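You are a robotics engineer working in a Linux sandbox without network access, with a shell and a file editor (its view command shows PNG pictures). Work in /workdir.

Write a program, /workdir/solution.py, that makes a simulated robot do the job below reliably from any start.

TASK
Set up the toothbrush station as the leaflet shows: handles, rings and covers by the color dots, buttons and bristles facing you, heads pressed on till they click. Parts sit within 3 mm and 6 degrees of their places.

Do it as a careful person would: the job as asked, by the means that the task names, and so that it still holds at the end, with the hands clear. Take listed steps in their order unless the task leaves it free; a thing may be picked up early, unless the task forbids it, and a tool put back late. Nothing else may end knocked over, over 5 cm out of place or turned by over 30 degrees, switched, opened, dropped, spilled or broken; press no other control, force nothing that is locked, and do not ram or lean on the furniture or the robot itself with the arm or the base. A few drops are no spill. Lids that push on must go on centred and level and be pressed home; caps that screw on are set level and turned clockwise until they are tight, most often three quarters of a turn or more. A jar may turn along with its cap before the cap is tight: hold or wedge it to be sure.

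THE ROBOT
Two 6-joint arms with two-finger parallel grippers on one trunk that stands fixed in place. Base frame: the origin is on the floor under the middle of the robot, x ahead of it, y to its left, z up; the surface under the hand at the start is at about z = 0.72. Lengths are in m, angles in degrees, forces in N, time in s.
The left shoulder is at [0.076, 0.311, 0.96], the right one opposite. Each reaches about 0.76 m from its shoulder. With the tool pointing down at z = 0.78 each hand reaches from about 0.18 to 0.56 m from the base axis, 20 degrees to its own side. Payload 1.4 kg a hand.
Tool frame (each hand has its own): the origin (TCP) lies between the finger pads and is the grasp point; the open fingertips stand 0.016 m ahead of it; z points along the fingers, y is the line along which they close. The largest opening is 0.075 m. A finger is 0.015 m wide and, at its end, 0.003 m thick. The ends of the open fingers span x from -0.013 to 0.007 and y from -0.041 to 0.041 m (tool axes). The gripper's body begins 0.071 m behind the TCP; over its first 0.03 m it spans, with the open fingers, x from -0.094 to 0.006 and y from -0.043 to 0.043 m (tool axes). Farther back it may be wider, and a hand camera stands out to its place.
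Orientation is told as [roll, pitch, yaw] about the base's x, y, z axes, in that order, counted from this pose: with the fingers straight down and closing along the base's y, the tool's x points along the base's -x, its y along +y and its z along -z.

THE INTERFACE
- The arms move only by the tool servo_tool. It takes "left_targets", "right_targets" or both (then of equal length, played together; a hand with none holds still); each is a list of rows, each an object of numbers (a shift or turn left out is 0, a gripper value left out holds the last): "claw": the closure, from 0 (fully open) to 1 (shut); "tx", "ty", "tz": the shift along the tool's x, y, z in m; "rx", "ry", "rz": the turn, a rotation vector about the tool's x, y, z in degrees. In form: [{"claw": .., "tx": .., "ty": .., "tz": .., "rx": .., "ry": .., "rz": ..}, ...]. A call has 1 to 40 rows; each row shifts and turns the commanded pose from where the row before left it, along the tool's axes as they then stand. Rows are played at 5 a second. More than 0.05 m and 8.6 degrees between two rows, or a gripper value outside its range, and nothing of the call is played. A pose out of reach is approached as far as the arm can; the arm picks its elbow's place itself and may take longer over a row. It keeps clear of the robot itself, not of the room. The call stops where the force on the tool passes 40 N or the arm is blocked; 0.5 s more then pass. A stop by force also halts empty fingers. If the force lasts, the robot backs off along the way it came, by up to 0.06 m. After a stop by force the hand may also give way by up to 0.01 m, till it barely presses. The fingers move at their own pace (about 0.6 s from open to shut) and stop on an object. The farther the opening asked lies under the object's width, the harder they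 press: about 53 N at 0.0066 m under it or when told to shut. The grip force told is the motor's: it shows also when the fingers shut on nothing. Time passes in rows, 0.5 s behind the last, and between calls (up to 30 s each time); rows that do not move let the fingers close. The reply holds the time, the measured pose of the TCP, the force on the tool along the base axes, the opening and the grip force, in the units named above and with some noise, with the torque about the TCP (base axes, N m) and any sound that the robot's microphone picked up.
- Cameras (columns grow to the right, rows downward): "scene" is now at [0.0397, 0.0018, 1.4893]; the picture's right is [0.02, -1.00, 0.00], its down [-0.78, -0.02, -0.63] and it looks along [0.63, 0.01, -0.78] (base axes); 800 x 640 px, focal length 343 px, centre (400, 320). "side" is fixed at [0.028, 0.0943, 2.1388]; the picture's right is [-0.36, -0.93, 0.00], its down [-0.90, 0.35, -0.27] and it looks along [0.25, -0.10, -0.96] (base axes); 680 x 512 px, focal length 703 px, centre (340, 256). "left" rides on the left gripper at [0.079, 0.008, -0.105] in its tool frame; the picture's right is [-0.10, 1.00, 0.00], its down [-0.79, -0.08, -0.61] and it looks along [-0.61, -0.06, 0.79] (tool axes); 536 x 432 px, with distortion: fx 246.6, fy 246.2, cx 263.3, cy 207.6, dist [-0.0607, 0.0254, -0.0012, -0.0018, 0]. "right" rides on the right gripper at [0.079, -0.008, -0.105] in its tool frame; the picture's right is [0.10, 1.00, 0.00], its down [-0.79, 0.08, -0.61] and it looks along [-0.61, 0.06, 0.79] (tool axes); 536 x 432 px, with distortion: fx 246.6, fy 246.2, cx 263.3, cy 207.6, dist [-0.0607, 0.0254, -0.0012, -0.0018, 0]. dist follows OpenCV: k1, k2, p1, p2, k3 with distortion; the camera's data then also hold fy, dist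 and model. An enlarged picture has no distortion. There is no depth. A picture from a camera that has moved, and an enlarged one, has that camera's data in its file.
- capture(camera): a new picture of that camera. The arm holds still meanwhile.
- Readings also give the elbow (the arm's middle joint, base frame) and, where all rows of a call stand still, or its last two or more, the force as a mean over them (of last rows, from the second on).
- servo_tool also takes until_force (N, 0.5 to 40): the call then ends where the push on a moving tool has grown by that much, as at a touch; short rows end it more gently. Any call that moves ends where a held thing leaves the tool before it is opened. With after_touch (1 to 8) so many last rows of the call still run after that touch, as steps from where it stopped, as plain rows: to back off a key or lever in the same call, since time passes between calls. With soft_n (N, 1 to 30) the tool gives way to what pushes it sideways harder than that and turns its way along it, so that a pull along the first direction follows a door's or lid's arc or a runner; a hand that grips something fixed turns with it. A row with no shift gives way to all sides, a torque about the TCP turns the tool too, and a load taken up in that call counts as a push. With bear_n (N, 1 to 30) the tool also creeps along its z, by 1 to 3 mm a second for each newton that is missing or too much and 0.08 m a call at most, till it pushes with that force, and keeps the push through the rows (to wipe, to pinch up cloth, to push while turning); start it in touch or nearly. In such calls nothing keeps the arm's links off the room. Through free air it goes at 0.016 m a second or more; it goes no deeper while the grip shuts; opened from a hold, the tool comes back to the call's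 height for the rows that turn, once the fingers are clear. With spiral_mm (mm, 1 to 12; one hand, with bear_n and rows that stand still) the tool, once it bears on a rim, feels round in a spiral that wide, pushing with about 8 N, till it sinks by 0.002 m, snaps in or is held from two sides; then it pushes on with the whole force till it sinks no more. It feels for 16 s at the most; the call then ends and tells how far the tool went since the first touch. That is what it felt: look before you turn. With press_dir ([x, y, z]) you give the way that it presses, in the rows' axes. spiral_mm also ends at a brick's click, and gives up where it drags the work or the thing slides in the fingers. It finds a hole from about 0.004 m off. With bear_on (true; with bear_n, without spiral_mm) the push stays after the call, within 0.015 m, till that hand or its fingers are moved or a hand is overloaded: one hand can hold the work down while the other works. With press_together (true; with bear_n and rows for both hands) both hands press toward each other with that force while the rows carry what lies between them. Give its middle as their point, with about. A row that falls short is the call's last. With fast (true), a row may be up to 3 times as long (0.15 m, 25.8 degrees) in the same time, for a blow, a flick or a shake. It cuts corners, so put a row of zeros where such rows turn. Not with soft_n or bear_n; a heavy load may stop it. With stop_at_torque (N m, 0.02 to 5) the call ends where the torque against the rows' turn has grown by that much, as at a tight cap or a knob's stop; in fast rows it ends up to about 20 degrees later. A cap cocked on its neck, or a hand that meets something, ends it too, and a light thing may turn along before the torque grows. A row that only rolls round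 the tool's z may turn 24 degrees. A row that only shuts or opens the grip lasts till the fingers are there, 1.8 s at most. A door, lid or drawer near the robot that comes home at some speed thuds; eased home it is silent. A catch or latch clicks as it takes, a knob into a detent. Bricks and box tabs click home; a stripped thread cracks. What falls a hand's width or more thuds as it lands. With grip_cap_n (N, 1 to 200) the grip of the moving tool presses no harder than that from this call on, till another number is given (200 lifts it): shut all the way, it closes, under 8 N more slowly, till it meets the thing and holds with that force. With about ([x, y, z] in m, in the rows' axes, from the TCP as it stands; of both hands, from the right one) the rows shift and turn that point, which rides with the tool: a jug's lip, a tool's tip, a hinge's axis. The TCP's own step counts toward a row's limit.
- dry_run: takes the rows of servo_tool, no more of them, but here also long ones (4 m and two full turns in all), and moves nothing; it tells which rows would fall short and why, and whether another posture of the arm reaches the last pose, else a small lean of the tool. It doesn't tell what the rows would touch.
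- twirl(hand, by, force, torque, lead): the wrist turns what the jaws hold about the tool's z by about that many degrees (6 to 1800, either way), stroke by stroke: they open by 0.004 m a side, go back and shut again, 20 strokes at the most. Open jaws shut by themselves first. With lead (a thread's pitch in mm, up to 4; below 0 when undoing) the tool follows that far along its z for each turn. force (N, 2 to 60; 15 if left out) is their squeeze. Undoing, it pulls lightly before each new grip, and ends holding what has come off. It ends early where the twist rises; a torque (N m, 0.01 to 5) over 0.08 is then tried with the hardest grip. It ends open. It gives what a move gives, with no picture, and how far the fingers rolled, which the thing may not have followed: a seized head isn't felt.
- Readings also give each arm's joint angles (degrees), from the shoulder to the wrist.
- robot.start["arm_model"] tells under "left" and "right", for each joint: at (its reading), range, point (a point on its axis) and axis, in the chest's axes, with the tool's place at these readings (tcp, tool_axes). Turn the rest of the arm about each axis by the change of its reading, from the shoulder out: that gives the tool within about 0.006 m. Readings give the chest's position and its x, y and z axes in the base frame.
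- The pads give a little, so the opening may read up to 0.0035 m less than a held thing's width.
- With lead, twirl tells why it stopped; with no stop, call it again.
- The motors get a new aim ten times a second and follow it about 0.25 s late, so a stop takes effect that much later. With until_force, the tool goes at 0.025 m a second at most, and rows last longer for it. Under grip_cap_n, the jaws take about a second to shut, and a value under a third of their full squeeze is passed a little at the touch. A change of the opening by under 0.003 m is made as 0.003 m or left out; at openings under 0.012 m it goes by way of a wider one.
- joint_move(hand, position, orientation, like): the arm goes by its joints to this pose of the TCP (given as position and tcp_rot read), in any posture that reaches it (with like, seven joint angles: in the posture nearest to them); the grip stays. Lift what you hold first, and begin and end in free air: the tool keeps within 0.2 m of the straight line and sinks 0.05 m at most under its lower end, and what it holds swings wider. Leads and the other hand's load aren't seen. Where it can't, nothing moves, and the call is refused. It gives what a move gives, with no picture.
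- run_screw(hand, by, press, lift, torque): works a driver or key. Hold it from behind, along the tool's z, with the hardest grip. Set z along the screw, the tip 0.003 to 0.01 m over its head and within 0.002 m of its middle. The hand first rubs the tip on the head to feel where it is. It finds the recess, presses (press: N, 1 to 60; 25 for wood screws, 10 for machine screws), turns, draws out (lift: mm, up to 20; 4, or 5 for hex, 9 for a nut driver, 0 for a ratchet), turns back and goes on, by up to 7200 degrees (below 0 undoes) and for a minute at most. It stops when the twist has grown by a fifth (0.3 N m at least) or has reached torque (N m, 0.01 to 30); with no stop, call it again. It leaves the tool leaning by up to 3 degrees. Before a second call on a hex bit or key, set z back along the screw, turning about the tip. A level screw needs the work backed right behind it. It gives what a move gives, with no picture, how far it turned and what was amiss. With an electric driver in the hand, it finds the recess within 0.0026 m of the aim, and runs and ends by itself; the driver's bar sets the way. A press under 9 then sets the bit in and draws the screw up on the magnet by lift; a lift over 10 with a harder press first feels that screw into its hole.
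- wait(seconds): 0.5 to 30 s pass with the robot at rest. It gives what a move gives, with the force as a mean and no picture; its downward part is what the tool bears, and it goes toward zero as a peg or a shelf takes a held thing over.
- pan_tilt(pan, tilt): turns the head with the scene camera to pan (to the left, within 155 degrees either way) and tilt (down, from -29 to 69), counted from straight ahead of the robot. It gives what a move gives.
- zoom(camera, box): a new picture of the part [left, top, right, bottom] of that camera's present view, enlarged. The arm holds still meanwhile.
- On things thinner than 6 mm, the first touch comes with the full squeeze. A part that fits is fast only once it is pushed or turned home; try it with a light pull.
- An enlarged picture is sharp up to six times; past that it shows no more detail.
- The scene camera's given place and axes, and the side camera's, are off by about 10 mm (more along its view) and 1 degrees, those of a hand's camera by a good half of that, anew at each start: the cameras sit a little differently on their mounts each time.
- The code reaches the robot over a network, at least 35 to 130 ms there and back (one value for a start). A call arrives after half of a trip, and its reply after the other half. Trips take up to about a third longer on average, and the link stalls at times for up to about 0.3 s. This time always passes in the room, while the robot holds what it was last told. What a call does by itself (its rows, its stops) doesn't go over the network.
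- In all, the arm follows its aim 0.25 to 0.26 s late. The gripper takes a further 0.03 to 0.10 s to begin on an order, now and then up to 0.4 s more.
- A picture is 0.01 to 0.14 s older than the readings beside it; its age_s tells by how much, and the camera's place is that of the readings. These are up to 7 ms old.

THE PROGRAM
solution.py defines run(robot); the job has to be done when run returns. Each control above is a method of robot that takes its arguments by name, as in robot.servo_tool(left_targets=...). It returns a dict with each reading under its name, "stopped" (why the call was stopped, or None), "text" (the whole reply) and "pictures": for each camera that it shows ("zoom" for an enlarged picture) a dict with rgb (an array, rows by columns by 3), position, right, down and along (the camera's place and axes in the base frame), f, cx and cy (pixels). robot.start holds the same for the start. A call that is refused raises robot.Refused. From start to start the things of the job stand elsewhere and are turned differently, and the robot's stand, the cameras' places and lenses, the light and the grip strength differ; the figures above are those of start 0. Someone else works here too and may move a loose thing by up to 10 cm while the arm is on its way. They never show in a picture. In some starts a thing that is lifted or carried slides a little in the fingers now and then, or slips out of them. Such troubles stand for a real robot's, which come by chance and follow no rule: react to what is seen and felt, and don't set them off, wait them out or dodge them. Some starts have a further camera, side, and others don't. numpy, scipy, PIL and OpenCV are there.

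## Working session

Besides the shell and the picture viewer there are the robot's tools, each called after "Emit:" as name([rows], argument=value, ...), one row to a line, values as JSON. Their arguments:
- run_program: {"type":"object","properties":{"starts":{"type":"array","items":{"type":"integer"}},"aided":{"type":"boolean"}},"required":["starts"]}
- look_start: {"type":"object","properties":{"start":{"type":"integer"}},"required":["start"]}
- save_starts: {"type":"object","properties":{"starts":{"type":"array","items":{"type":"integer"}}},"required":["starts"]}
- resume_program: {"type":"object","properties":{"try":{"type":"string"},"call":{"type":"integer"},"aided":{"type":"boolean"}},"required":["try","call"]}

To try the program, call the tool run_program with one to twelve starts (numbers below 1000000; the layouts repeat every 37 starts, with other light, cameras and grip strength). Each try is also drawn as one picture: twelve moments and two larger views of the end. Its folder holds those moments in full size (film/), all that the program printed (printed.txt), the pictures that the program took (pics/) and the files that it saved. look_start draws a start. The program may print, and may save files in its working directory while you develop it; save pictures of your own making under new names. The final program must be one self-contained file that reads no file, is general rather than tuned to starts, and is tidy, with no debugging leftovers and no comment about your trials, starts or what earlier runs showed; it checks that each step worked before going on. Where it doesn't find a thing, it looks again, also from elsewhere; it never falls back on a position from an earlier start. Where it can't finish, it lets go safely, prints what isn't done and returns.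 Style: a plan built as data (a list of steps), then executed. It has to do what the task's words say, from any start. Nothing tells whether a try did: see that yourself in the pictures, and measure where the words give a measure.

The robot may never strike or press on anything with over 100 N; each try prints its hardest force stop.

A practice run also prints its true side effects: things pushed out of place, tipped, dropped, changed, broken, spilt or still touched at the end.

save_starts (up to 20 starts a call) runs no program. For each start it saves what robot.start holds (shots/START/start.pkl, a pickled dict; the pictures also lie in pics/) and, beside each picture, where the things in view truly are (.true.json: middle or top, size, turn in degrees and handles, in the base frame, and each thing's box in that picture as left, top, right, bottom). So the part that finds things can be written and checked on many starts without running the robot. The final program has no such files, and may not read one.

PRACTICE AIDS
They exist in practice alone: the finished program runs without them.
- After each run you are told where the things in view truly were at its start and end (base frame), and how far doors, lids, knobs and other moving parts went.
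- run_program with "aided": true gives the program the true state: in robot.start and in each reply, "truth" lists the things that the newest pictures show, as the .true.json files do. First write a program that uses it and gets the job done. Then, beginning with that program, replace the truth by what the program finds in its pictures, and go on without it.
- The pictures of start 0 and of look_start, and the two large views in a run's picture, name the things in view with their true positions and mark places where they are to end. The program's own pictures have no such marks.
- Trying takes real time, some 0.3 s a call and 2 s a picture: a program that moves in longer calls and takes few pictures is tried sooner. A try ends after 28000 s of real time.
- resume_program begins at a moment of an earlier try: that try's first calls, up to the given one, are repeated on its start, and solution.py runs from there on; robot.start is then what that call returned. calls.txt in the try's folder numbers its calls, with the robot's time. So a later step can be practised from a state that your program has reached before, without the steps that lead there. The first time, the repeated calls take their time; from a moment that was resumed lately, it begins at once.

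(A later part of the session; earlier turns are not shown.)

```bash
cd /workdir && cat src/50_arm.py src/60_scene.py
```

```text
# ---------------------------------------------------------------- one arm

ROW_SHIFT, ROW_TURN, ROWS_PER_CALL = 48.0, 8.2, 40
LEVERS = np.radians([430, 450, 380, 260, 200, 110])     # mm at the hand for a degree of each joint
STIFFNESS = np.radians([80, 80, 80, 10, 10, 10]) * 1000     # N mm per degree

# Friction holds a joint still while its command lies within a band, in degrees.  The band widens
# and sags with the lever of the hand's weight about the joint.
HAND_WEIGHT_AT = np.array([-30, 0, -100])
FRICTION = np.array([0.47, 0.0, 0.78, 0.82, 0.88, 0.76])
FRICTION_PER_LEVER = np.array([0, 3.25, 1.3, 4.3, 4.3, 4.3]) / 1000
SAG_PER_LEVER = np.array([0, 0.5, 0.6, 0.4, 0.4, 0.4]) / 1000

# A one-row pulse of its command moves a joint by a share of what lies somewhat beyond that band.
PULSE_EXTRA = np.array([0.06, 0.12, 0.15, 0.24, 0.3, 0.29])
PULSE_SHARE = np.array([0.44, 0.75, 0.63, 0.46, 0.48, 0.53])
PULSE_SCATTER = np.array([0.16, 0.35, 0.25, 0.11, 0.08, 0.06])

# What the readings leave out: the base's shift and turn, lasting and passing joint offsets.
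ERROR_SIZES = np.array([14, 14, 14, 0.8, 0.8, 1.2] + [0.6, 0.6, 0.6, 3, 3, 3] + [0.25, 0.25, 0.25, 0.5, 0.5, 0.4])
PASSING = slice(12, 18)


def camera_pose(picture):
    axes = np.c_[picture["right"], picture["down"], picture["along"]]
    left, _, right = np.linalg.svd(axes)
    return pose(left @ right, 1000 * np.asarray(picture["position"]))


def tool_reading(reply, name):
    roll, pitch, yaw = reply[name + "_tcp_rot"]
    place = shift(*1000 * np.asarray(reply[name + "_position"]))
    return place @ turn(Z, yaw) @ turn(Y, pitch) @ turn(X, roll) @ FINGERS_DOWN


def span(a, b):
    """Roughly how far the hand travels between two postures."""
    return norm((a - b) * LEVERS)


class Arm:
    """Where an arm truly is, as far as pictures have shown, and how to make it go elsewhere."""

    def __init__(self, robot, name):
        self.robot, self.name, self.side = robot, name, SIDES[name]
        self.base = np.eye(4)
        self.error, self.covariance = np.zeros(len(ERROR_SIZES)), np.diag(ERROR_SIZES ** 2)
        self.lag, self.pulse_lag = np.zeros((2, 6)), np.array([-PULSE_EXTRA, PULSE_EXTRA])
        self.links = [Frame(pieces=pieces) for pieces in link_pieces()]
        self.tool = self.links[-1]
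        self.fingers = [Frame(parent=self.tool, pieces=finger_pieces(side)) for side in (1, -1)]
        self.link_bunches = {link: in_bunches(balls) for link, balls in link_balls(self.side).items()}
        self.finger_bunches = [in_bunches(finger_balls(side)) for side in (1, -1)]
        self.held = None
        self.command = tool_reading(robot.start, name)
        self.joints = solve_joints(self.side, self.command)
        self.absorb(robot.start)
        self.lens = robot.capture(camera=name)["pictures"][name]
        self.camera = Frame(inverse(self.reading) @ camera_pose(self.lens), self.tool)

    def links_at(self, joints, error=None):
        error = self.error if error is None else error
        base = from_twist(error[:6]) @ self.base
        return [base @ link for link in link_poses(self.side, joints + error[6:12] + error[PASSING])]

    def tool_at(self, joints, error=None):
        return self.links_at(joints, error)[-1]

    def joints_for(self, tool):
        base = from_twist(self.error[:6]) @ self.base
        return solve_joints(self.side, inverse(base) @ tool) - self.error[6:12] - self.error[PASSING]

    def error_slope(self):
        back = inverse(self.tool_at(self.joints))
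        return np.array([to_twist(back @ self.tool_at(self.joints, self.error + step)) * 100
                         for step in np.eye(len(self.error)) / 100]).T

    def refresh(self):
        for frame, link in zip(self.links, self.links_at(self.joints)):
            frame.local = link
        for finger, side in zip(self.fingers, (1, -1)):
            finger.local = shift(y=side * self.opening / 2)
        slope = self.error_slope()
        self.tool.covariance = slope @ self.covariance @ slope.T

    def absorb(self, reply):
        """Take in new readings; the farther the arm went, the less its passing errors are known."""
        self.reply = reply
        self.reading = tool_reading(reply, self.name)
        self.opening = 1000 * reply[self.name + "_grip_width"]
        before, self.joints = self.joints, solve_joints(self.side, self.reading)
        kept = np.ones(len(self.error))
        kept[PASSING] = np.exp(-0.01 - span(before, self.joints) / 500)
        self.error = self.error * kept
        self.covariance = self.covariance * np.outer(kept, kept) + np.diag((1 - kept ** 2) * ERROR_SIZES ** 2)
        self.refresh()

    def learn(self):
        """Take what a fit has found out about the tool's pose into the arm's errors."""
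        slope = self.error_slope()
        before = slope @ self.covariance @ slope.T
        gain = self.covariance @ slope.T @ np.linalg.inv(before)
        for _ in range(3):
            self.error = self.error + gain @ to_twist(inverse(self.tool_at(self.joints)) @ self.tool.local)
        self.covariance = self.covariance - gain @ (before - self.tool.covariance) @ gain.T
        self.refresh()

    def rows_to(self, targets):
        rows, last = [], self.command
        for target in targets:
            step = to_twist(inverse(last) @ target)
            count = int(max(norm(step[:3]) / ROW_SHIFT, norm(step[3:]) / ROW_TURN)) + 1
            stops = [between(last, target, share) for share in np.linspace(0, 1, count + 1)]
            for start, end in zip(stops, stops[1:]):
                values = to_twist(inverse(start) @ end) / (1000, 1000, 1000, 1, 1, 1)
                rows.append((dict(zip(("tx", "ty", "tz", "rx", "ry", "rz"), values.tolist())), end))
            last = target
        return rows

    def play(self, commands, opening=None, **options):
        """Send a list of joint commands, one for each row."""
        rows = self.rows_to(link_poses(self.side, commands)[-1])
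        if opening is not None:
            rows[0][0]["claw"] = float(np.clip(1 - opening / WIDEST, 0, 1))
        calls = -(-len(rows) // ROWS_PER_CALL)
        for indices in np.array_split(np.arange(len(rows)), calls):
            reply = self.robot.servo_tool(**{self.name + "_targets": [rows[i][0] for i in indices]}, **options)
            self.command = rows[indices[-1]][1]
            self.absorb(reply)
            reasons = [reply["stopped"]] + [reply[key] for key in reply if "out of reach" in key]
            if any(reasons):
                self.relax()
                raise Trouble(f"the {self.name} arm stopped: {next(filter(None, reasons))}")

    def relax(self):
        """Command the arm to be where it is."""
        self.command = self.reading
        self.absorb(self.robot.joint_move(hand=self.name, position=self.reply[self.name + "_position"],
                                          orientation=self.reply[self.name + "_tcp_rot"]))

    def commanded(self):
        return solve_joints(self.side, self.command)

    def levers(self, joints, point):
        """How far a point of the tool rises for a radian of each joint."""
        tools = link_poses(self.side, joints[..., None, :] + np.eye(7, 6) / 100)[-1]
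        heights = apply(tools, point)[..., 2]
        return np.degrees(heights[..., :6] - heights[..., 6:]) * 100

    def band(self, joints):
        """The least and the greatest lead of their commands at which the joints stand still."""
        levers = self.levers(joints, HAND_WEIGHT_AT)
        middle, half = SAG_PER_LEVER * levers, FRICTION + FRICTION_PER_LEVER * abs(levers)
        if self.held is not None:
            centre = apply(self.held.local, Z * self.held.kind.height / 2)
            middle += self.held.kind.weight * self.levers(joints, centre) / STIFFNESS
        return np.array([middle - half + self.lag[0], middle + half + self.lag[1]])

    def neutral(self, joints):
        return joints + self.band(joints).mean(0)

    def rest(self):
        self.play([self.neutral(self.joints)] * 2)

    def grip(self, opening, **options):
        self.play([self.commanded()], opening, **options)

    def follow(self, path, free=False):
        """Go through postures, one a row, leading each joint by as much as it trails.

        How much that is, is learned from the moves that end in free air.
        """
        steps = np.diff(np.vstack([self.joints, path]), axis=0)
        forward, band = (1 + np.tanh(steps / 0.04)) / 2, self.band(path)
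        leading = path + band[0] * (1 - forward) + band[1] * forward
        commands = np.vstack([leading, leading[-1], self.neutral(path[-1])])
        self.play(np.where(steps.any(0), commands, self.commanded()))
        note("data", "follow", self, steps[-4:], leading[-1], path[-1], free)
        sure = free & (abs(steps[-4:].sum(0)) > 1.2)
        for way, moved in enumerate((steps[-1] < -0.1, steps[-1] > 0.1)):
            self.lag[way] += 0.15 * (sure & moved) * np.clip(path[-1] - self.joints, -0.4, 0.4)

    def nudge(self, change):
        """Move some joints by up to a degree, by a pulse of their command."""
        before, chosen, ways = self.joints, change != 0, ((change > 0).astype(int), np.arange(6))
        pulse = before + (self.band(before) + self.pulse_lag)[ways] + change / PULSE_SHARE
        after = self.neutral(before + change)
        self.play(np.where(chosen, [pulse, after, after], self.commanded()))
        note("data", "nudge", self, before, pulse, change)
        self.pulse_lag[ways] += chosen * np.clip(0.35 * (before + change - self.joints) / PULSE_SHARE, -0.25, 0.25)
        self.pulse_lag = np.clip(self.pulse_lag, -1.5, 1.5)

    def motions(self, local):
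        """The twist of a frame on the tool, in its own axes, for a degree of each joint."""
        back = inverse(self.tool_at(self.joints) @ local)
        return np.array([to_twist(back @ moved @ local) * 100 for moved in self.tool_at(self.joints + np.eye(6) / 100)]).T

    def settle(self, local, goal, weights, rounds=6):
        """Bring a frame on the tool to a goal, by nudging the joints that spoil least.

        The weights (6x6) turn the frame's offset from the goal into errors that may be up to 1.
        Returns how many nudges it took.
        """
        for done in range(rounds):
            errors = weights @ to_twist(inverse(goal) @ self.tool.world() @ local)
            slope, options = weights @ self.motions(local), []
            for chosen in product((0, 1), repeat=6):
                columns = slope * chosen
                change = -np.linalg.solve(columns.T @ columns + 0.2 * np.eye(6), columns.T @ errors)
                left = np.r_[errors + slope @ change, 0.4 * change, (columns * PULSE_SCATTER).ravel()]
                options.append((left @ left + 0.03 * sum(chosen), change))
            expected, change = min(options, key=lambda option: option[0])
            note("settle", errors, change)
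            if errors @ errors < max(1, 1.25 * expected):
                return done
            self.nudge(change / max(1, abs(change).max()))
        return rounds

    def sink(self, local, level):
        """Lower a frame on the tool to a level by the shoulder alone, which keeps it on a known arc."""
        for extra in (0.1, 0.4, 0.7):
            missing = (self.tool.world() @ local)[2, 3] - level
            if missing > 1.2:
                change = extra - missing / np.radians(self.levers(self.joints, local[:3, 3])[1])
                self.follow(self.joints + np.outer(np.linspace(0, change, 4)[1:], np.eye(6)[1]))

    def pushing(self, local, force):
        """The command that makes a frame on the tool push along its own -z with a force."""
        return self.neutral(self.joints) - force * np.degrees(self.motions(local)[2]) / STIFFNESS

    def load(self):
        if self.held is not None:
            return in_bunches(np.vstack([solid.moved(self.held.local).balls() for solid in self.held.solids]))

    def gaps(self, joints, solids, opening=None, load=None):
        """How near the arm, and what it carries (bunches in the tool's frame), come to the solids."""
        links = self.links_at(np.nan_to_num(joints))
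        half = np.asarray(self.opening if opening is None else opening) / 2
        placed = [(links[link], bunches) for link, bunches in self.link_bunches.items()]
        placed += [(links[-1] @ shift(y=side * half), bunches) for side, bunches in zip((1, -1), self.finger_bunches)]
        if load is not None:
            placed.append((links[-1], load))
        return clearance(placed, solids)

    def trunk(self):
        """The robot's own body, as this arm has to keep clear of it."""
        solids = [box((-300, 162), (-424, 424), (500, 853)), box((-300, 110), (-150, 150), (850, 1600))]
        solids += [rod(62, 850, 1000).moved(shift(62, 300 * side)) for side in (1, -1)]
        return [solid.moved(from_twist(self.error[:6]) @ self.base) for solid in solids]

    def solids(self):
        """The arm as an obstacle for the other one."""
        boxes = [(link, *np.c_[piece.points.min(0), piece.points.max(0)])
                 for link in self.links for piece in link.pieces]
        boxes += [(self.tool, (-70, 8), (-60, 60), (-62, 16)), (self.tool, (66, 110), (-28, 28), (-142, -98))]
        return [box(xs, ys, zs, slack=-8).moved(link.world()) for link, xs, ys, zs in boxes]


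# ---------------------------------------------------------------- what stands where

TABLE_HEIGHT = 720.0
HEAD_AIMS = ((0, 62), (0, 45), (25, 55), (-25, 55))
MAT = ((-100.5, 196), (-396, 396))
SUPPORTS = ((0.0, (-65, 65), (-130, 130)), (MAT_Z, (-104, 200), (-400, 400)), (TABLE_Z, (-999, 999), (-999, 999)))
MAT_HALVES = [corners((-130, 330), ys, (TABLE_Z, 20)) for ys in ((20, 480), (-480, -20))]
TABLE_HALVES = [corners((-170, 560), ys, (TABLE_Z, 20)) for ys in ((0, 620), (-620, 0))]
HEADINGS = turn(Z, np.arange(0, 360, 15))
RESTS = {"upright": pose()[None], "lying": HEADINGS @ turn(Y, 90),
         "leaning": HEADINGS @ turn(Y, 45), "upside down": turn(X, 180)[None]}
# For each way to rest: the doubt of height, tilt and heading, and how much less likely it is.
REST_DOUBTS = {"upright": (1, 0.7, 0, 0), "lying": (1, 3, 8, 0.08),
               "leaning": (5, 12, 12, 0.15), "upside down": (1, 0.7, 0, 0.08)}
LEAFLET_LEAN = turn(Y, 29)


def fixtures():
    """The table with its basket, the mat, the station and the leaflet (origin at its foot)."""
    basket = (101, 388), (-603, -420), (TABLE_Z, 24)
    table = Frame(pieces=[block("wood", (-162, 578), (-600, 600), (-70, TABLE_Z), edges=False),
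                          block("paper", *basket, edges=False)],
                  solids=[box((-165, 600), (-620, 620), (-120, TABLE_Z), slack=4), box(*basket)])
    mat = Frame(pieces=[block("mat", *MAT, (MAT_Z - 0.1, MAT_Z))],
                solids=[box(*SUPPORTS[1][1:], (-60, MAT_Z), slack=4)])
    station = Frame(pieces=station_pieces(), solids=[box(*SUPPORTS[0][1:], (-60, 0), slack=3)])
    sheet = corners((0, 0.1), (-211, 211), (0, 307))
    leaflet = Frame(shift(230, 0, TABLE_Z), pieces=[Piece("paper", apply(LEAFLET_LEAN, sheet))],
                    solids=[box((-1, 60), (-214, 214), (0, 310)).moved(LEAFLET_LEAN)])
    return table, mat, station, leaflet


class Scene:
    """The robot's picture of the table, and the ways to keep it true."""

    def __init__(self, robot):
        self.robot = robot
        self.arms = [Arm(robot, name) for name in SIDES]
        self.table, self.mat, self.station, self.leaflet = self.fixtures = fixtures()
        self.pegs = []
        self.parts = [Part(sort, colour) for sort in KINDS for colour in
                      (BRUSH_COLOURS if sort in ("handle", "ring", "cover") else [None] * (4 if sort == "head" else 1))]
        self.head, self.dots = Frame(), {}
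        self.lenses = {arm.name: arm.lens for arm in self.arms}
        self.cameras = {"scene": self.head} | {arm.name: arm.camera for arm in self.arms}
        self.gains = dict.fromkeys(self.cameras, np.ones(3, np.float32))
        self.stand_at(shift(-350, 0, TABLE_Z - TABLE_HEIGHT))

    def stand_at(self, base):
        self.base = base
        for arm in self.arms:
            arm.base = base
            arm.refresh()

    def seen(self):
        return [part for part in self.parts if part.state != "unseen"]

    def bodies(self):
        """Everything that shows in pictures."""
        limbs = [limb for arm in self.arms for limb in arm.links + arm.fingers if limb.pieces]
        return [*self.fixtures, *self.seen(), *limbs]

    def obstacles(self, arm, but=()):
        things = [thing for thing in (*self.fixtures, *self.pegs, *self.seen()) if thing not in but]
        return [solid for thing in things for solid in thing.placed_solids()] + arm.trunk()

    def other(self, arm):
        return next(other for other in self.arms if other is not arm)

    def view_of(self, camera, picture):
        return View(balanced(picture["rgb"], self.gains[camera]), picture["f"],
                    (picture["cx"] - 0.5, picture["cy"] - 0.5), self.cameras[camera])

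    def picture(self, camera, points=None, margin=12.0):
        """A picture that holds the points, as much enlarged as they allow; all the view without."""
        lens = self.lenses[camera]
        size = np.array(lens["rgb"].shape[1::-1], float)
        middle, half = size / 2, size / 2
        if points is not None:
            local = apply(inverse(self.cameras[camera].world()), points)
            depth = np.maximum(local[:, 2:], 20)
            pixels = lens["f"] * local[:, :2] / depth + (lens["cx"], lens["cy"])
            spare = margin * lens["f"] / np.median(depth)
            low, high = np.clip(pixels.min(0) - spare, 0, size), np.clip(pixels.max(0) + spare, 0, size)
            half = half * np.clip(max((high - low) / size), 1 / 6, 1)
            middle = np.clip((low + high) / 2, half, size - half)
        reply = self.robot.zoom(camera=camera, box=np.r_[middle - half, middle + half].tolist())
        return self.view_of(camera, reply["pictures"]["zoom"])

    def balance(self, camera, view):
        """Correct a camera's colour cast by the mat's known colour."""
        evidence = Evidence(view, self.bodies())
        shown = evidence.view.image[evidence.known == COLOURS.index("mat")]
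        if len(shown) > 300:
            tint = np.median(shown, 0)
            gain = np.clip(MAT_TINT * tint.mean() / tint, 0.8, 1.25).astype(np.float32)
            self.gains[camera], view.image = self.gains[camera] * gain, balanced(view.image, gain)

    @staticmethod
    def slide(body, evidence, reach):
        """Slide a body along its level to where its colours show best; returns the area that agrees."""
        anchor = body.local[:3, 3]
        offset, score, _ = evidence.match(body, reach)
        body.local = pose(body.local[:3, :3], evidence.view.on_level(evidence.view.project(anchor) + offset, anchor[2]))
        return score

    def find_station(self):
        """Find the station with the head's camera and make it the origin; False if it doesn't show."""
        for pan, tilt in HEAD_AIMS:
            self.robot.pan_tilt(pan=pan, tilt=tilt)
            self.robot.wait(seconds=0.5)
            self.lenses["scene"] = self.robot.capture(camera="scene")["pictures"]["scene"]
            told = camera_pose(self.lenses["scene"])
            self.head.local = self.base @ told
            view = self.picture("scene")
            evidence, guesses = Evidence(view, []), []
            for yaw in range(-30, 31, 6):
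                guess = Frame(turn(Z, yaw), pieces=self.station.pieces + self.mat.pieces)
                self.slide(guess, evidence, 300)
                guesses.append((self.slide(guess, evidence, 40), guess.local))
            self.head.reset(inverse(max(guesses, key=lambda guess: guess[0])[1]) @ self.head.local, 10, 1)
            self.head.doubt(10, (0, 0, 3), about=apply(inverse(self.head.local), np.zeros(3)))
            self.balance("scene", view)
            marks = [self.station, self.mat]
            fit([view], marks, [self.head], marks, 30)
            self.head.doubt(3, 0.3)
            views = [view, self.picture("scene", self.station.points())]
            if fit(views, marks, [self.head], marks, 5)[self.station][0] > 0.6:
                found = self.head.local @ inverse(told)
                level = turn(Z, np.degrees(np.arctan2(found[1, 0], found[0, 0])))
                self.stand_at(shift(*self.head.local[:3, 3] - apply(level, told[:3, 3])) @ level)
                self.read_dots(views[1])
                self.find_leaflet(view)
                return True
        return False

    def read_dots(self, view):
        spots = view.project(np.array([apply(shift(DOT_ROW, y), circle(3, 0, 12)) for y in BRUSH_PLACES]))
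        colours = np.median(view.sample(spots), 1)[:, None]
        hues = cv2.cvtColor(colours, cv2.COLOR_RGB2HSV)[..., 0]
        places, choices = linear_sum_assignment(abs(wrap(hues - COLOUR_TABLE[:len(BRUSH_COLOURS), 0])))
        self.dots = {BRUSH_COLOURS[choice]: BRUSH_PLACES[place] for place, choice in zip(places, choices)}

    def find_leaflet(self, view):
        evidence = Evidence(view, [self.table, self.mat, self.station])
        for reach in (120, 30):
            self.slide(self.leaflet, evidence, reach)
        self.leaflet.doubt((15, 15, 1), (0.2, 2, 3))
        fit([view], [self.leaflet], [self.leaflet], self.fixtures, 25)

    def lay(self, part, orientation, view, pixel):
        """Put a part, turned so, on whatever lies behind a pixel, with its middle on that pixel."""
        centred = orientation @ shift(z=-part.kind.height / 2)
        part.local = centred
        above = -part.points()[:, 2].min() + part.kind.peg * (not part.touched)
        for level, xs, ys in SUPPORTS:
            middle = view.on_level(pixel, level + above)
            if xs[0] < middle[0] < xs[1] and ys[0] < middle[1] < ys[1]:
                break
        part.local = shift(*middle) @ centred

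    def best_rest(self, part, evidence, pixel, orientations, reach):
        """Lay a part near a pixel in that of the orientations which its colours speak for most."""
        guesses = []
        for orientation in orientations:
            self.lay(part, orientation, evidence.view, pixel)
            offset, score, _ = evidence.match(part, reach)
            guesses.append((score, pixel + offset, orientation))
        score, pixel, orientation = max(guesses, key=lambda guess: guess[0])
        self.lay(part, orientation, evidence.view, pixel)
        return score, pixel, orientation

    def explain(self, part, views, evidence, seed):
        """How well the part explains a patch of colour, and its likeliest pose there with its doubt."""
        kind, bodies, found = part.kind, self.bodies() + [part], [(0, None, None)]
        rolls = turn(Z, np.arange(0, kind.period or 1, 15))
        guesses = {rest: self.best_rest(part, evidence, seed, RESTS[rest], 8 + kind.height / 2) for rest in kind.rests}
        most = max(score for score, *_ in guesses.values())
        for rest, (score, pixel, orientation) in guesses.items():
            if score < max(40, 0.4 * most):
                continue
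            self.best_rest(part, evidence, pixel, orientation @ rolls, 8)
            height, tilt, heading, rarity = REST_DOUBTS[rest]
            part.reset(part.local, (3, 3, height), (tilt, tilt, heading), about=Z * kind.height / 2)
            part.doubt(0, (0, 0, 10 * bool(kind.period)), axes=part.local)
            share, length = fit(views, [part], [part], bodies, 6)[part]
            _, score, area = evidence.match(part)
            merit = share * min(1, length / 40) * np.clip(score / max(most, 0.6 * area), 0, 1) - rarity
            note(part, rest, share, length, score / max(area, 40), score / most, merit)
            found.append((merit, part.local, part.covariance))
        return max(found, key=lambda guess: guess[0])

    def find(self, alike, views, evidences):
        """Look for unseen parts that look alike, wherever their colours show."""
        found = []
        for evidence in evidences:
            for seed in evidence.seeds(alike[0], 2 + 2 * len(alike)):
                merit, local, covariance = self.explain(alike[0], views, evidence, seed)
                if merit > 0.35:
                    found.append((merit, local, covariance))
                if len(alike) == 1 and merit > 0.7:
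                    break
        taken = []
        for _, local, covariance in sorted(found, key=lambda guess: -guess[0]):
            middle = apply(local, Z * alike[0].kind.height / 2)
            if len(taken) < len(alike) and all(norm(part.middle() - middle) > 20 for part in taken):
                part = alike[len(taken)]
                part.local, part.covariance, part.state = local, covariance, "loose"
                taken.append(part)
                for evidence in evidences:
                    evidence.include(part)

    def survey(self, views):
        """Forget the loose parts that the views show to be gone, then look for all unseen ones."""
        bodies = self.bodies()
        for part in self.parts:
            if part.state == "loose":
                outlines = [Outline(view, part, bodies) for view in views]
                outlines = [outline for outline in outlines if len(outline.points) >= 8]
                for outline in outlines:
                    outline.search(3)
                share, length = support(outlines, 2.0)
                if length > 30 and share < 0.45:
                    part.state = "unseen"
        missing = [part for part in self.parts if part.state == "unseen"]
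        if missing:
            evidences = [Evidence(view, self.bodies()) for view in views]
            for _, alike in groupby(missing, str):
                self.find(list(alike), views, evidences)

    def look(self, arm, parts, points, reach, overhead=False):
        """Correct where the hand and the parts are by a new picture; True if all of them match it."""
        views = [self.picture(camera, points) for camera in [arm.name] + ["scene"] * overhead]
        free, bodies = [arm.tool, *parts], self.bodies()
        targets = [self.station, *parts, *(part for part in self.parts if part.state == "placed" and part not in parts)]
        before = [(frame.local, frame.covariance) for frame in free]
        for widening in (1, 3):
            shares = fit(views, targets, free, bodies, reach * widening)
            note("look", views, targets, bodies, shares, free, before)
            if all(shares[part][0] > 0.3 for part in parts) and (shares[self.station][0] > 0.5 or shares[self.station][1] < 60):
                arm.learn()
                return True
            for frame, (local, covariance) in zip(free, before):
                frame.local, frame.covariance = local, covariance * 9
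        for frame, (_, covariance) in zip(free, before):
            frame.covariance = covariance
        return False

    def calibrate_camera(self, arm):
        """Find how the hand's camera sits on its mount, from pictures of the fingers."""
        shots = []
        for opening in (25, 60):
            arm.grip(opening)
            arm.rest()
            tips = apply(arm.tool.world(), corners((-30, 10), (-45, 45), (-30, 20)))
            shots.append((self.picture(arm.name, tips), [Frame(finger.local, arm.tool, finger.pieces) for finger in arm.fingers]))
        for reach, doubt in ((14, (7, 0.7)), (3, (3, 0.5))):
            arm.camera.reset(arm.camera.local, *doubt)
            shares = [fit([view], fingers, [arm.camera], fingers + [arm.tool], reach) for view, fingers in shots]
        note("camera", arm, shares)
        if min(share for found in shares for share, _ in found.values()) < 0.35:
            raise Trouble(f"the {arm.name} camera doesn't show its fingers")

    def calibrate_arm(self, arm):
        """Find where the hand is, from a picture of the station."""
        view, marks, bodies = self.picture(arm.name, self.station.points(), 70), [self.station, self.mat], self.bodies()
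        guess = Frame(pieces=self.station.pieces + self.mat.pieces)
        self.slide(guess, Evidence(view, arm.fingers), 80)
        arm.tool.local = inverse(guess.local) @ arm.tool.local
        prior = arm.tool.covariance
        for reach in (20, 4):
            arm.tool.covariance = prior
            arm.tool.doubt(3, 0.3)
            shares = fit([view], marks, [arm.tool], bodies, reach)
        note("look", [view], marks, bodies, shares, [arm.tool], [(arm.tool_at(arm.joints), prior)])
        if shares[self.station][0] < 0.6:
            arm.refresh()
            return False
        arm.tool.doubt(0.3, 0.05)
        arm.learn()
        self.balance(arm.name, view)
        return True
```

```bash
cd /workdir && cat src/70_grasps.py src/80_job.py src/90_plan.py devrun.py solution.py build.py lg.py lk.py
```

```text
# ---------------------------------------------------------------- choosing grasps

PITCHES = np.r_[-170:50:10, 50:90:5, 90:181:10]
AROUND = np.arange(0, 360, 15)
FINGERTIP = FINGER[0, 0]
SPARE_OPENING = 14.0
LIFT, HOVER = 36.0, 14.0
DETOUR = 16.0           # the cost of putting something down and taking it again
STEEPEST_PRESS = 36.0
SPOTS = [(x, y * side) for y in (462, 540) for x in (0, -75, 75) for side in (1, -1)]


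def beyond(value, scale):
    """A cost that sets in softly where a value turns positive."""
    return (np.maximum(value, 0) / scale) ** 2


@dataclass
class Place:
    """Where a part can be put: its "home" in a hole or on a stack of parts, or aside on the table."""

    local: np.ndarray
    stack: tuple = ()
    manner: str = "home"        # else "upright" or "lying"

    def host(self):
        return self.stack[0] if self.stack else None

    def pose(self):
        return self.host().world() @ self.local if self.stack else self.local

    def frames(self, kind):
        """The ways to turn a part there."""
        if self.manner != "lying":
            return self.pose() @ turn(Z, AROUND)
        lying = turn(Z, AROUND - AROUND % 30) @ turn(Y, 90) @ turn(Z, 12 * AROUND)
        return shift(z=kind.solids[0].half[0]) @ self.pose() @ lying @ shift(z=-kind.height / 2)

    def detours(self, part, sides):
        """The cost of what is left to do, for each side that the part is held from and each frame."""
        if self.manner == "lying":
            return 2 * DETOUR + abs(wrap(AROUND)) / 15 + np.zeros((len(sides), 1))
        off = abs(wrap(AROUND - sides[:, None], part.kind.period or 15))
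        if self.manner == "upright":
            return np.full(off.shape, DETOUR + 2 + 12 * (part.sort == "head"))
        return np.where(off < 1, 0, np.inf if part.sort == "floss" else DETOUR + off / 20)


@dataclass
class Grasp:
    arm: Arm
    hold: np.ndarray        # the tool's pose in the part's frame
    opening: float
    cost: float
    tools: np.ndarray       # poses that the hand goes through, taking the part and putting it


def spots_for(scene, part):
    """Free places on the table."""
    others = [solid for thing in scene.seen() if thing is not part for solid in thing.placed_solids()]
    others += scene.table.solids[1:]
    spots = [shift(x, y, TABLE_Z) for x, y in SPOTS]
    spots = [spot for spot in spots if min(solid.distance(apply(spot, 15 * Z)) for solid in others) > 45]
    return [Place(spot, (), manner) for spot in spots for manner in ("upright", "lying")[:1 + (part.sort != "ring")]]


def standoff(part, hold):
    """How far back along the fingers the hand is clear of the part."""
    balls = np.vstack([solid.moved(inverse(hold)).balls() for solid in part.solids])
    between_fingers = balls[abs(balls[:, 0] + 8) < 22 + balls[:, 3]]
    return FINGERTIP + 20 - (between_fingers[:, 2] - between_fingers[:, 3]).min(initial=0)


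def manners_for(part, arm):
    """Tool poses on a part from one side, their costs for each side, and the opening for each side."""
    kind = part.kind
    pitch, height, bite = np.array(list(product(PITCHES, kind.holds, kind.bites)), float).T
    manners = shift(z=height) @ aimed(0, pitch) @ shift(x=3, z=bite - FINGERTIP)
    costs = 0.06 * abs(height - kind.holds[0]) + 0.4 * (kind.bites[0] - bite)
    costs[clearance([(manners, arm.link_bunches[6])], kind.solids) < 5] = np.inf
    costs = costs[:, None] + np.where(AROUND % kind.flats == 0, 0, np.inf)
    if part.sort == "handle":
        costs[np.outer((BUTTONS[0] < height) & (height < BUTTONS[1]), abs(wrap(AROUND, 180)) > 45)] = np.inf
    widths = np.ptp(turn(Z, AROUND)[:, :3, 1] @ np.vstack([piece.points for piece in part.pieces]).T, axis=1)
    return manners, costs, widths + SPARE_OPENING


def pitch_of(holds):
    return np.degrees(np.arctan2(-holds[..., 2, 0], -holds[..., 2, 2]))


def setting_costs(arm, part, holds):
    """How badly each hold suits setting the part in: its foot has to show, and a head be pressed."""
    eye, foot = (holds @ arm.camera.local)[..., :3, 3], inverse(holds @ arm.camera.local)[..., :3, 3]
    costs = (((pitch_of(holds) - part.kind.pitch) / 25) ** 2).clip(0, 6)
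    costs += beyond(angle_between(foot, Z) - 28, 5) + beyond(35 - angle_between(eye, Z), 4)
    return costs + DETOUR * (part.sort == "head") * (angle_between(holds[..., :3, 2], -Z) > STEEPEST_PRESS)


def posture_costs(arm, tools):
    joints = arm.joints_for(tools)
    margin = joint_margin(joints)
    costs = beyond(22 - margin, 9) + beyond(62 - joints[..., 2], 6) + (joints[..., 4:] - (90, 0)) ** 2 @ (1e-4, 1e-4)
    return joints, np.where(margin > 4, costs, np.inf)


def taking(tools):
    return [tools, tools @ shift(z=-25), tools @ shift(z=-60), shift(z=LIFT) @ tools]


def putting(part, tools):
    return [tools, tools @ shift(z=-25), tools @ shift(z=-50), shift(z=part.kind.gate + HOVER) @ tools]


def passage_costs(arm, passage, tools, openings, obstacles, costs=0.0):
    """Adds to the costs what it costs to have the hand at each of the tool poses, and to come and go."""
    costs = costs + np.where(tools[..., 2, 2] < 0.3, 0.0, np.inf)
    open_ = np.isfinite(costs)
    openings = np.broadcast_to(openings, costs.shape)[open_]
    postures, own = zip(*(posture_costs(arm, way) for way in passage(tools[open_])))
    own = own[0] + 0.2 * sum(own[1:])
    for joints in postures:
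        live = np.isfinite(own)
        if live.any():
            gaps = arm.gaps(joints[live], obstacles, openings[live])
            own[live] += np.where(gaps > 4, (12 / np.maximum(gaps, 4)) ** 2, np.inf)
    costs[open_] += own
    return costs


def choose_grasp(scene, part, places, ignored=()):
    """The best way to take a part, for putting it in one of the places."""
    best = Grasp(None, None, 0, np.inf, None)
    for arm in scene.arms:
        manners, costs, openings = manners_for(part, arm)
        holds = turn(Z, AROUND) @ manners[:, None]
        picking = passage_costs(arm, taking, part.world() @ holds, openings, scene.obstacles(arm, [*part.chain(), *ignored]), costs)
        for place in places:
            before = picking[:, :, None] + place.detours(part, AROUND)
            if place.manner == "home":
                before += setting_costs(arm, part, manners)[:, None, None]
            sides, costs = before.argmin(1), before.min(1)
            tools = place.frames(part.kind) @ manners[:, None]
            costs = passage_costs(arm, partial(putting, part), tools, openings[sides],
                                  scene.obstacles(arm, [part, *place.stack, *ignored]), np.where(costs < best.cost, costs, np.inf))
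            manner, frame = np.unravel_index(np.argmin(costs), costs.shape)
            if costs[manner, frame] < best.cost:
                hold, side = holds[manner, sides[manner, frame]], sides[manner, frame]
                passed = np.array(taking(part.world() @ hold) + putting(part, tools[manner, frame]))
                best = Grasp(arm, hold, openings[side], costs[manner, frame], passed)
    return best


def choose_put(scene, arm, part, places):
    """The best place for the part in the hand, and the part's pose relative to that place."""
    hold, options = inverse(part.local), []
    side = np.degrees(np.arctan2(-hold[0, 1], hold[1, 1]))
    for place in places:
        poses = place.frames(part.kind) @ turn(Z, -side * (place.manner == "lying"))
        costs = place.detours(part, np.zeros(1))[0] + (place.manner == "home") * setting_costs(arm, part, hold)
        costs = passage_costs(arm, partial(putting, part), poses @ hold, arm.opening + SPARE_OPENING,
                              scene.obstacles(arm, [part, *place.stack]), costs)
        options.append((costs.min(), place, inverse(place.pose()) @ poses[np.argmin(costs)]))
    return min(options, key=lambda option: option[0])


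def find_blocker(scene, part, places, grasp, spared):
    """A loose part that had better be moved out of the way first, if there is one."""
    movable = [other for other in scene.parts if other.movable() and other is not part and other not in spared]
    if grasp.cost < DETOUR or not movable:
        return None
    freed = choose_grasp(scene, part, places, movable)
    if freed.cost + DETOUR * 0.6 >= grasp.cost:
        return None
    joints = freed.arm.joints_for(freed.tools)
    return min(movable, key=lambda other: freed.arm.gaps(joints, other.placed_solids(), freed.opening).min())


# ---------------------------------------------------------------- actions

STATION_VIEWS = ((-60, 90, 190, -25, 10), (-50, 20, 135, 5, 30), (-20, 130, 150, -55, 20))


@dataclass
class Place:
    """Where a part belongs: a pose on the station, or on the handle at the bottom of a stack of parts."""

    local: np.ndarray
    stack: list

    def host(self):
        return self.stack[0] if self.stack else None

    def pose(self):
        return self.host().world() @ self.local if self.stack else self.local


class Job:
    def __init__(self, robot):
        self.scene = Scene(robot)
        self.random = np.random.default_rng(0)

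    # Moving.

    def travel(self, arm, tool, solids=None):
        goal = arm.joints_for(tool)
        if joint_margin(goal) < 1:
            raise Trouble(f"the {arm.name} arm doesn't reach there")
        solids = solids or self.scene.obstacles(arm, [arm.held])
        gaps = partial(arm.gaps, solids=solids + self.scene.other(arm).solids(), load=arm.load())
        for wanted in (28, 18, 10):
            path = find_route(arm, goal, gaps, wanted, self.random)
            if path is not None:
                note("travel", arm, wanted, gaps(path).min())
                return arm.follow(paced(path, gaps(path)), free=True)
        raise Trouble(f"the {arm.name} arm finds no clear way")

    def glide(self, arm, tool, speed=7.0):
        path = tool_line(arm, arm.tool.world(), tool)
        if joint_margin(path).min() < 0:
            raise Trouble(f"the {arm.name} arm can't go straight there")
        path[0] = arm.joints
        arm.follow(paced(path, np.full(len(path), FAR), speed))

    def park(self, arm, solids=None):
        tool = self.scene.base @ shift(256, 470 * arm.side, 1010) @ aimed(10 * arm.side)
        if norm((tool - arm.tool.world())[:3, 3]) > 40:
            self.travel(arm, tool, solids)

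    def prepare(self):
        scene = self.scene
        unknown = [box((0, 900), (-700, 700), (0, 860)), box((490, 900), (-400, 400), (0, 1020))]
        for arm in scene.arms:
            arm.relax()
            self.park(arm, [solid.moved(scene.base) for solid in unknown] + arm.trunk())
        if not scene.find_station():
            raise Trouble("the station doesn't show")
        scene.survey([scene.picture("scene", half, 0) for half in MAT_HALVES])
        note("parts", scene)
        for arm in scene.arms:
            found = 0
            for x, y, z, heading, pitch in STATION_VIEWS:
                self.travel(arm, shift(x, y * arm.side, z) @ aimed(heading * arm.side, pitch))
                if not found:
                    scene.calibrate_camera(arm)
                found += scene.calibrate_arm(arm)
            self.park(arm)
            if not found:
                raise Trouble(f"the {arm.name} camera doesn't show the station")

    # Taking.

    def pick(self, part, grasp):
        scene, arm = self.scene, grasp.arm
        self.park(scene.other(arm))
        arm.grip(grasp.opening)
        back = shift(z=-grasp.standoff(part))
        self.travel(arm, part.world() @ grasp.hold @ back)
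        part.doubt((3, 3, 0.5), 0.3)
        if not scene.look(arm, [part], part.points(), 8):
            part.state = "unseen"
            raise Trouble(f"{part} isn't where it was")
        weights = np.diag(1 / np.array([2.5, 2, 6, 3, 3, 3]))
        arm.settle(np.eye(4), part.world() @ grasp.hold @ back, weights, 2)
        self.glide(arm, part.world() @ grasp.hold)
        part.doubt((1, 1, 0.2), 0.2)
        if not scene.look(arm, [part], part.points(), 4):
            self.glide(arm, arm.tool.world() @ back)
            part.state = "unseen"
            raise Trouble(f"{part} isn't between the fingers")
        weights = np.diag(1 / np.array([1.6, 1.0, 0.3 * part.kind.bites[0] - 0.1, 2.5, 2.5, 2.5]))
        arm.settle(np.eye(4), part.world() @ grasp.hold, weights)
        arm.grip(0, grip_cap_n=part.kind.squeeze)
        arm.rest()
        note("gripped", part, arm.opening, arm.reply[arm.name + "_finger_force"])
        part.touched = True
        if arm.opening < 4:
            arm.grip(grasp.opening)
            self.glide(arm, arm.tool.world() @ back)
            part.state = "unseen"
            raise Trouble(f"the fingers shut on nothing instead of {part}")
        part.attach(arm.tool)
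        part.state, arm.held = "held", part
        centre, axis = Z * part.kind.holds[0], part.local[:3, 2]
        centred = shift(*apply(part.local, centre) * (1, 0, 1)) @ swing(axis, axis * (1, 0, 1))
        part.reset(centred @ pose(part.local[:3, :3]) @ shift(*-centre), 0, 0)
        self.loosen(arm, part, 1.5)
        self.glide(arm, shift(z=LIFT) @ arm.tool.world())
        if not scene.look(arm, [part], part.points(), 5):
            raise Trouble(f"{part} doesn't show in the hand")

    @staticmethod
    def loosen(arm, part, slip):
        """Allow for a slip of the held part, in the ways that flat pads leave it."""
        across, along = arm.tool.world()[:3, 1], part.world()[:3, 2]
        axes = pose(np.c_[unit(np.cross(across, along)), across, along])
        turns = np.array([0.4, 2, 2 * bool(part.kind.period)]) * slip
        part.doubt(np.array([1, 0.3, 1]) * slip, turns, axes=axes, about=inverse(part.local)[:3, 3] * Z)

    # Setting in.

    def watch(self, arm, part, place, points, slip=0.2):
        """Look at the part in the hand and at its place."""
        self.loosen(arm, part, slip)
        for host in place.stack[:1]:
            host.doubt(0.1, (0.2, 0.2, 0.3))
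        if not self.scene.look(arm, [part] + place.stack[:1], points, 3 + 2 * slip, overhead=True):
            raise Trouble(f"{part} doesn't show in the hand over its place")

    def line_up(self, arm, part, place, spin, gap=4.5):
        """Bring the part to where a turn of the shoulder alone takes it into the mouth of its place."""
        for attempt in range(5):
            gate = place.pose() @ spin @ shift(z=part.kind.gate)
            arc = arm.motions(part.local)[:3, 1]
            skew = arc[:2] / arc[2]
            weights = np.diag([1 / 0.6, 1 / 0.6, 1 / 3.5, 1 / 2.0, 1 / 2.0, 0.7 * bool(part.kind.period)])
            weights[:2, 2] = -skew / 0.6
            nudges = arm.settle(part.local, gate @ shift(*skew * gap, gap), weights)
            if attempt and not nudges:
                return
            self.watch(arm, part, place, apply(gate, corners((-22, 22), (-22, 22), (-10, 28))))

    def insert(self, arm, part, place):
        kind = part.kind
        spin = choose_turn(self.scene, arm, part, place, kind.period)
        if spin is None:
            raise Trouble(f"{part} can't be brought to its place as it is held")

        def over(height):
            return place.pose() @ spin @ shift(z=height)

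        def offset():
            return to_twist(inverse(over(0)) @ part.world())

        top = SHAFT_TOP - kind.seat if part.sort == "ring" else kind.gate
        self.travel(arm, over(top + HOVER) @ inverse(part.local))
        self.watch(arm, part, place, np.vstack([part.points(), apply(over(kind.gate - 10), circle(25, 0))]), slip=2)
        arm.settle(part.local, over(top + HOVER), np.diag(1 / np.array([1.5, 1.5, 9, 2, 2, 2 if kind.period else 99])), 3)
        for _ in range(4):
            self.glide(arm, over(kind.gate + 5) @ inverse(part.local), 5)
            self.line_up(arm, part, place, spin)
            note("lined up", part, offset() - np.r_[0, 0, kind.gate, 0, 0, 0])
            arm.sink(part.local, over(kind.gate - 3)[2, 3])
            note("lowered", part, offset() - np.r_[0, 0, kind.gate, 0, 0, 0])
            self.watch(arm, part, place, apply(over(kind.gate), corners((-22, 22), (-22, 22), (-10, 40))), slip=0.8)
            note("seen", part, offset() - np.r_[0, 0, kind.gate, 0, 0, 0])
            if offset()[2] < kind.gate - 1.2:
                break
        else:
            raise Trouble(f"{part} doesn't go in")
        if part.sort != "ring":
            self.glide(arm, shift(*(over(0) - part.world())[:3, 3]) @ arm.tool.world(), 4)
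            note("seated", part, offset(), arm.reply[arm.name + "_contact_force"])
        if part.sort == "head":
            self.press(arm, part)
            note("pressed", part, offset())
        self.let_go(arm, part, place)

    def press(self, arm, part):
        for force in (8, 14, 20, 26, 32):
            arm.play(np.linspace(arm.commanded(), arm.pushing(part.local, force), 5)[1:])
            note("press", force, arm.commanded() - arm.joints, arm.reply[arm.name + "_contact_force"], arm.reply[arm.name + "_torque"], part.world()[:3, 3], arm.reply["text"])
            if "click" in arm.reply["text"]:
                break
        arm.play(np.linspace(arm.commanded(), arm.neutral(arm.joints), 5)[1:])

    def let_go(self, arm, part, place):
        arm.rest()
        part.attach(place.host())
        part.state, arm.held = "placed", None
        width = arm.opening
        arm.grip(min(WIDEST, width + SPARE_OPENING - 3))
        arm.rest()
        back = Grasp(arm, inverse(part.world()) @ arm.tool.world(), 0, 0).standoff(part)
        self.glide(arm, arm.tool.world() @ shift(z=-back))
        part.reset(part.local, (1, 1, 3), (1.5, 1.5, 2 * bool(part.kind.period)))
        self.scene.look(arm, [part], part.points(), 5, overhead=True)
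        note("placed", part, to_twist(inverse(place.pose()) @ part.world()))

    # Steps.

    def part_for(self, step):
        parts = [part for part in self.scene.parts if part.sort == step.sort]
        named = [part for part in parts if part.colour == step.colour]
        if named:
            return named[0]
        free = [part for part in parts if part.colour is None]
        part = min(free, key=lambda part: (part.state == "unseen", abs(part.local[1, 3] - 2.5 * self.scene.dots[step.colour])))
        part.colour = step.colour
        return part

    def place_for(self, step):
        seat = KINDS[step.sort].seat
        if step.sort in FRONT_PLACES:
            return Place(shift(FRONT_ROW, FRONT_PLACES[step.sort], seat), [])
        if step.sort == "handle":
            return Place(shift(BRUSH_ROW, self.scene.dots[step.colour], seat), [])
        below = ("handle", "ring", "head")[:("handle", "ring", "head", "cover").index(step.sort)]
        stack = [self.part_for(Step(sort, step.colour)) for sort in below]
        return Place(shift(z=seat), stack)

    def do(self, step):
        part, place = self.part_for(step), self.place_for(step)
        if part.state == "unseen":
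            for arm in self.scene.arms:
                self.park(arm)
            self.scene.survey([self.scene.picture("scene", half, 0) for half in MAT_HALVES])
        if part.state == "unseen":
            raise Trouble(f"{part} doesn't show")
        if part.state == "loose":
            grasp = choose_grasp(self.scene, part, place, part.kind.period)
            note("grasp", part, grasp)
            if not np.isfinite(grasp.cost):
                raise Trouble(f"no way to take {part}")
            self.pick(part, grasp)
        self.insert(next(arm for arm in self.scene.arms if arm.held is part), part, place)


# ---------------------------------------------------------------- the plan

@dataclass(frozen=True)
class Step:
    sort: str
    colour: str = None


PLAN = [Step(sort, colour) for sort in ("handle", "ring", "head", "cover") for colour in BRUSH_COLOURS]
PLAN += [Step("floss"), Step("tube"), Step("cup"), Step("timer")]


def run(robot):
    job = Job(robot)
    job.prepare()
    for step in PLAN:
        job.do(step)
"""dev: logging around main.py"""
import sys,os,time,pickle,traceback; sys.path.insert(0,'/workdir')
import main as m
from main import *
from dv import overlay
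np.set_printoptions(suppress=True,linewidth=220,precision=1)
class Spy:
    def __init__(s,robot,n=0): s.robot=robot; s.start=robot.start; s.Refused=robot.Refused; s.n=n; s.t=0; s.truth={}; s.log=[]
    def __getattr__(s,name):
        if name.startswith('__'): raise AttributeError(name)
        f=getattr(s.robot,name)
        def call(**kw):
            r=f(**kw); s.n+=1; s.t=r.get('time_s',s.t)
            for t in r.get('truth',[]) or []: s.truth[t['name']]=dict(t,n=s.n)
            s.log.append((s.n,name,{k:v for k,v in kw.items() if 'targets' not in k},{k:v for k,v in r.items() if k not in('pictures','truth')}))
            return r
        return call
G=dict(spy=None,job=None,out=None,data=[])
_print=print
def print(*a): _print(*a,file=G['out'],flush=True)
def f(x):
    if isinstance(x,np.ndarray): return np.array2string(x,precision=1,floatmode='fixed').replace('  ',' ').replace('[ ','[')
    if isinstance(x,(float,np.floating)): return '%.1f'%x
    if isinstance(x,Arm): return x.name
    if isinstance(x,Part): return str(x)[4:]
    return str(x)
def nm(b):
    S=G['job'].scene
    return f(b) if isinstance(b,Part) else 'st' if b is S.station else 'mat' if b is S.mat else 'tool' if any(b is a.tool for a in S.arms) else '?'
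def note(tag,*a):
    spy=G['spy']; head=f'{spy.n:4d} {spy.t:5.0f}s'
    if not isinstance(tag,str): return
    if tag=='look':
        views,targets,bodies,shares,free,before=a
        txt=' '.join(f'{nm(b)} {s:.2f}/{l:.0f}' for b,(s,l) in shares.items() if l>15 or b in free)
        txt+=' | '+' '.join(f'{nm(fr)} {f(to_twist(inverse(b[0])@fr.local))}' for fr,b in zip(free,before))
        print(head,'  look',txt); os.makedirs('looks',exist_ok=True)
        for i,v in enumerate(views): cv2.imwrite(f'looks/{spy.n:04d}_{i}.jpg',overlay(v,targets,bodies,crop=False)[...,::-1],[1,80])
    elif tag=='settle': print(head,'    settle',f(a[0]),np.round(a[1],2).tolist())
    elif tag=='camera': print(head,'camera',a[0].name,f(to_twist(inverse(a[0].camera.local)@MOUNT(a[0]))),[round(s,2) for d in a[1] for s,_ in d.values()])
    elif tag=='parts':
        print(head,'parts','; '.join(f'{f(p)} '+(f'{p.middle().round().astype(int).tolist()}'+(f' tilt {angle_between(p.local[:3,2],Z):.0f}' if p.local[2,2]<.99 else '') if p.state!='unseen' else 'UNSEEN') for p in a[0].parts))
    elif tag=='grasp':
        p,g=a[:2]; h=g.hold
        print(head,'GRASP',f(p),g.arm.name,'cost %.1f pitch %.0f side %.0f z %.0f open %.0f'%(g.cost,np.degrees(np.arctan2(-h[2,0],-h[2,2])),np.degrees(np.arctan2(-h[0,1],h[1,1])),h[2,3],g.opening),'cpu %.0f'%time.process_time())
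    elif tag=='data': G['data'].append((spy.n,a[0],a[1].name,a[1].held and a[1].held.sort,a[1].held and a[1].held.local,a[1].joints.copy(),*a[2:]))
    elif tag=='save': save(a[0])
    else: print(head,tag,*[f(x) for x in a])
    sys.stdout.flush()
def MOUNT(arm):
    s=G['spy'].start; return inverse(tool_reading(s,arm.name))@camera_pose(s['pictures'][arm.name]) if arm.name in s.get('pictures',{}) else arm.camera.local
def bind(job,robot):
    job.scene.robot=robot
    for a in job.scene.arms: a.robot=robot
def save(label=''):
    job,spy=G['job'],G['spy']; bind(job,None); os.makedirs('states',exist_ok=True)
    for a in job.scene.arms: a.reply={k:v for k,v in a.reply.items() if k!='pictures'}
    pickle.dump(job,open(f'states/{spy.n:04d}.pkl','wb')); bind(job,spy); print(f'{spy.n:4d} {spy.t:5.0f}s == saved',label)
def begin(robot,state=None):
    G['out']=open('log.txt','w'); m.note=note; spy=G['spy']=Spy(robot,int(os.path.basename(state)[:4]) if state else 0)
    if state:
        job=pickle.load(open(state,'rb')); bind(job,spy)
        for a in job.scene.arms: a.link_bunches={k:in_bunches(b) for k,b in link_balls(a.side).items()}; a.finger_bunches=[in_bunches(finger_balls(k)) for k in (1,-1)]
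        for a in job.scene.arms:
            if not hasattr(a,'pulse_lag'): a.lag,a.pulse_lag=np.zeros((2,6)),np.array([-PULSE_EXTRA,PULSE_EXTRA])
        for p in job.scene.parts: p.kind=KINDS[p.sort]; p.pieces=p.kind.pieces(p.colour); p.solids=list(p.kind.solids)
    else: job=Job(spy)
    G['job']=job; return job
def end():
    pickle.dump(G['data'],open('data.pkl','wb'))
    pickle.dump(G['spy'].log,open('calls.pkl','wb')); print('cpu %.0f'%time.process_time())
def truth(part):
    for n,t in G['spy'].truth.items():
        if (part.sort in n or part.sort=='floss' and 'case' in n) and (part.colour or '') in n: print('      truth',n,t['n'],t['centre'],t['yaw'],t['tilt'])
import sys; sys.path.insert(0,'/workdir')
from devrun import *
def run(robot):
    job=begin(robot,'/workdir/runs/015_start0/states/0255.pkl'); S=job.scene
    try:
        for st in (Step('head','green'),Step('cover','green'),Step('floss'),Step('cup'),Step('timer'),Step('tube')):
            job.do(st); truth(job.part_for(st)); save(str(st))
    except Exception: print(traceback.format_exc())
    finally: end()
"""dev: joins src/*.py into main.py"""
import glob
open('/workdir/main.py','w').write(''.join(open(f).read() for f in sorted(glob.glob('/workdir/src/*.py'))).rstrip()+'\n')
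"""dev: compact log: python lg.py RUN [from [to]]"""
import sys,glob,re
f=glob.glob(f'/workdir/runs/{sys.argv[1]}*/log.txt')[0]; lo=int(sys.argv[2]) if len(sys.argv)>2 else 0; hi=int(sys.argv[3]) if len(sys.argv)>3 else 1e9
run=[];n=0
def flush():
    global run
    if run: print('       settle x%d'%(len(run)),re.search(r'\[.*?\]',run[0]).group(),'->',re.search(r'\[.*?\]',run[-1]).group())
    run=[]
for l in open(f):
    l=l.rstrip(); k=re.match(r'\s*(\d+)\s+\d+s ',l)
    if k: n=int(k.group(1))
    if not lo<=n<=hi: continue
    if ' settle ' in l: run.append(l); continue
    flush()
    if k or not re.match(r'(left|right|chest|head pan)[_ ,]',l): print(re.sub(r' +',' ',l)[:230])
flush()
"""dev: sheet of looks: python lk.py RUN cols size name..."""
import sys,glob,cv2,numpy as np
from tools import sheet
d=glob.glob(f'/workdir/runs/{sys.argv[1]}*')[0]; cols,size=int(sys.argv[2]),int(sys.argv[3]); ims=[]
for n in sys.argv[4:]:
    a,_,b=n.partition('_')
    for f in sorted(glob.glob(f'{d}/looks/{int(a):04d}_{b or "*"}.jpg')):
        i=cv2.imread(f)[...,::-1].copy(); i=cv2.resize(i,None,fx=size/i.shape[1],fy=size/i.shape[1],interpolation=cv2.INTER_AREA); cv2.putText(i,f[-10:-4],(4,14),0,.5,(255,255,0),1); ims.append(i)
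sheet(ims,'/workdir/tmp/a.png',cols)
```

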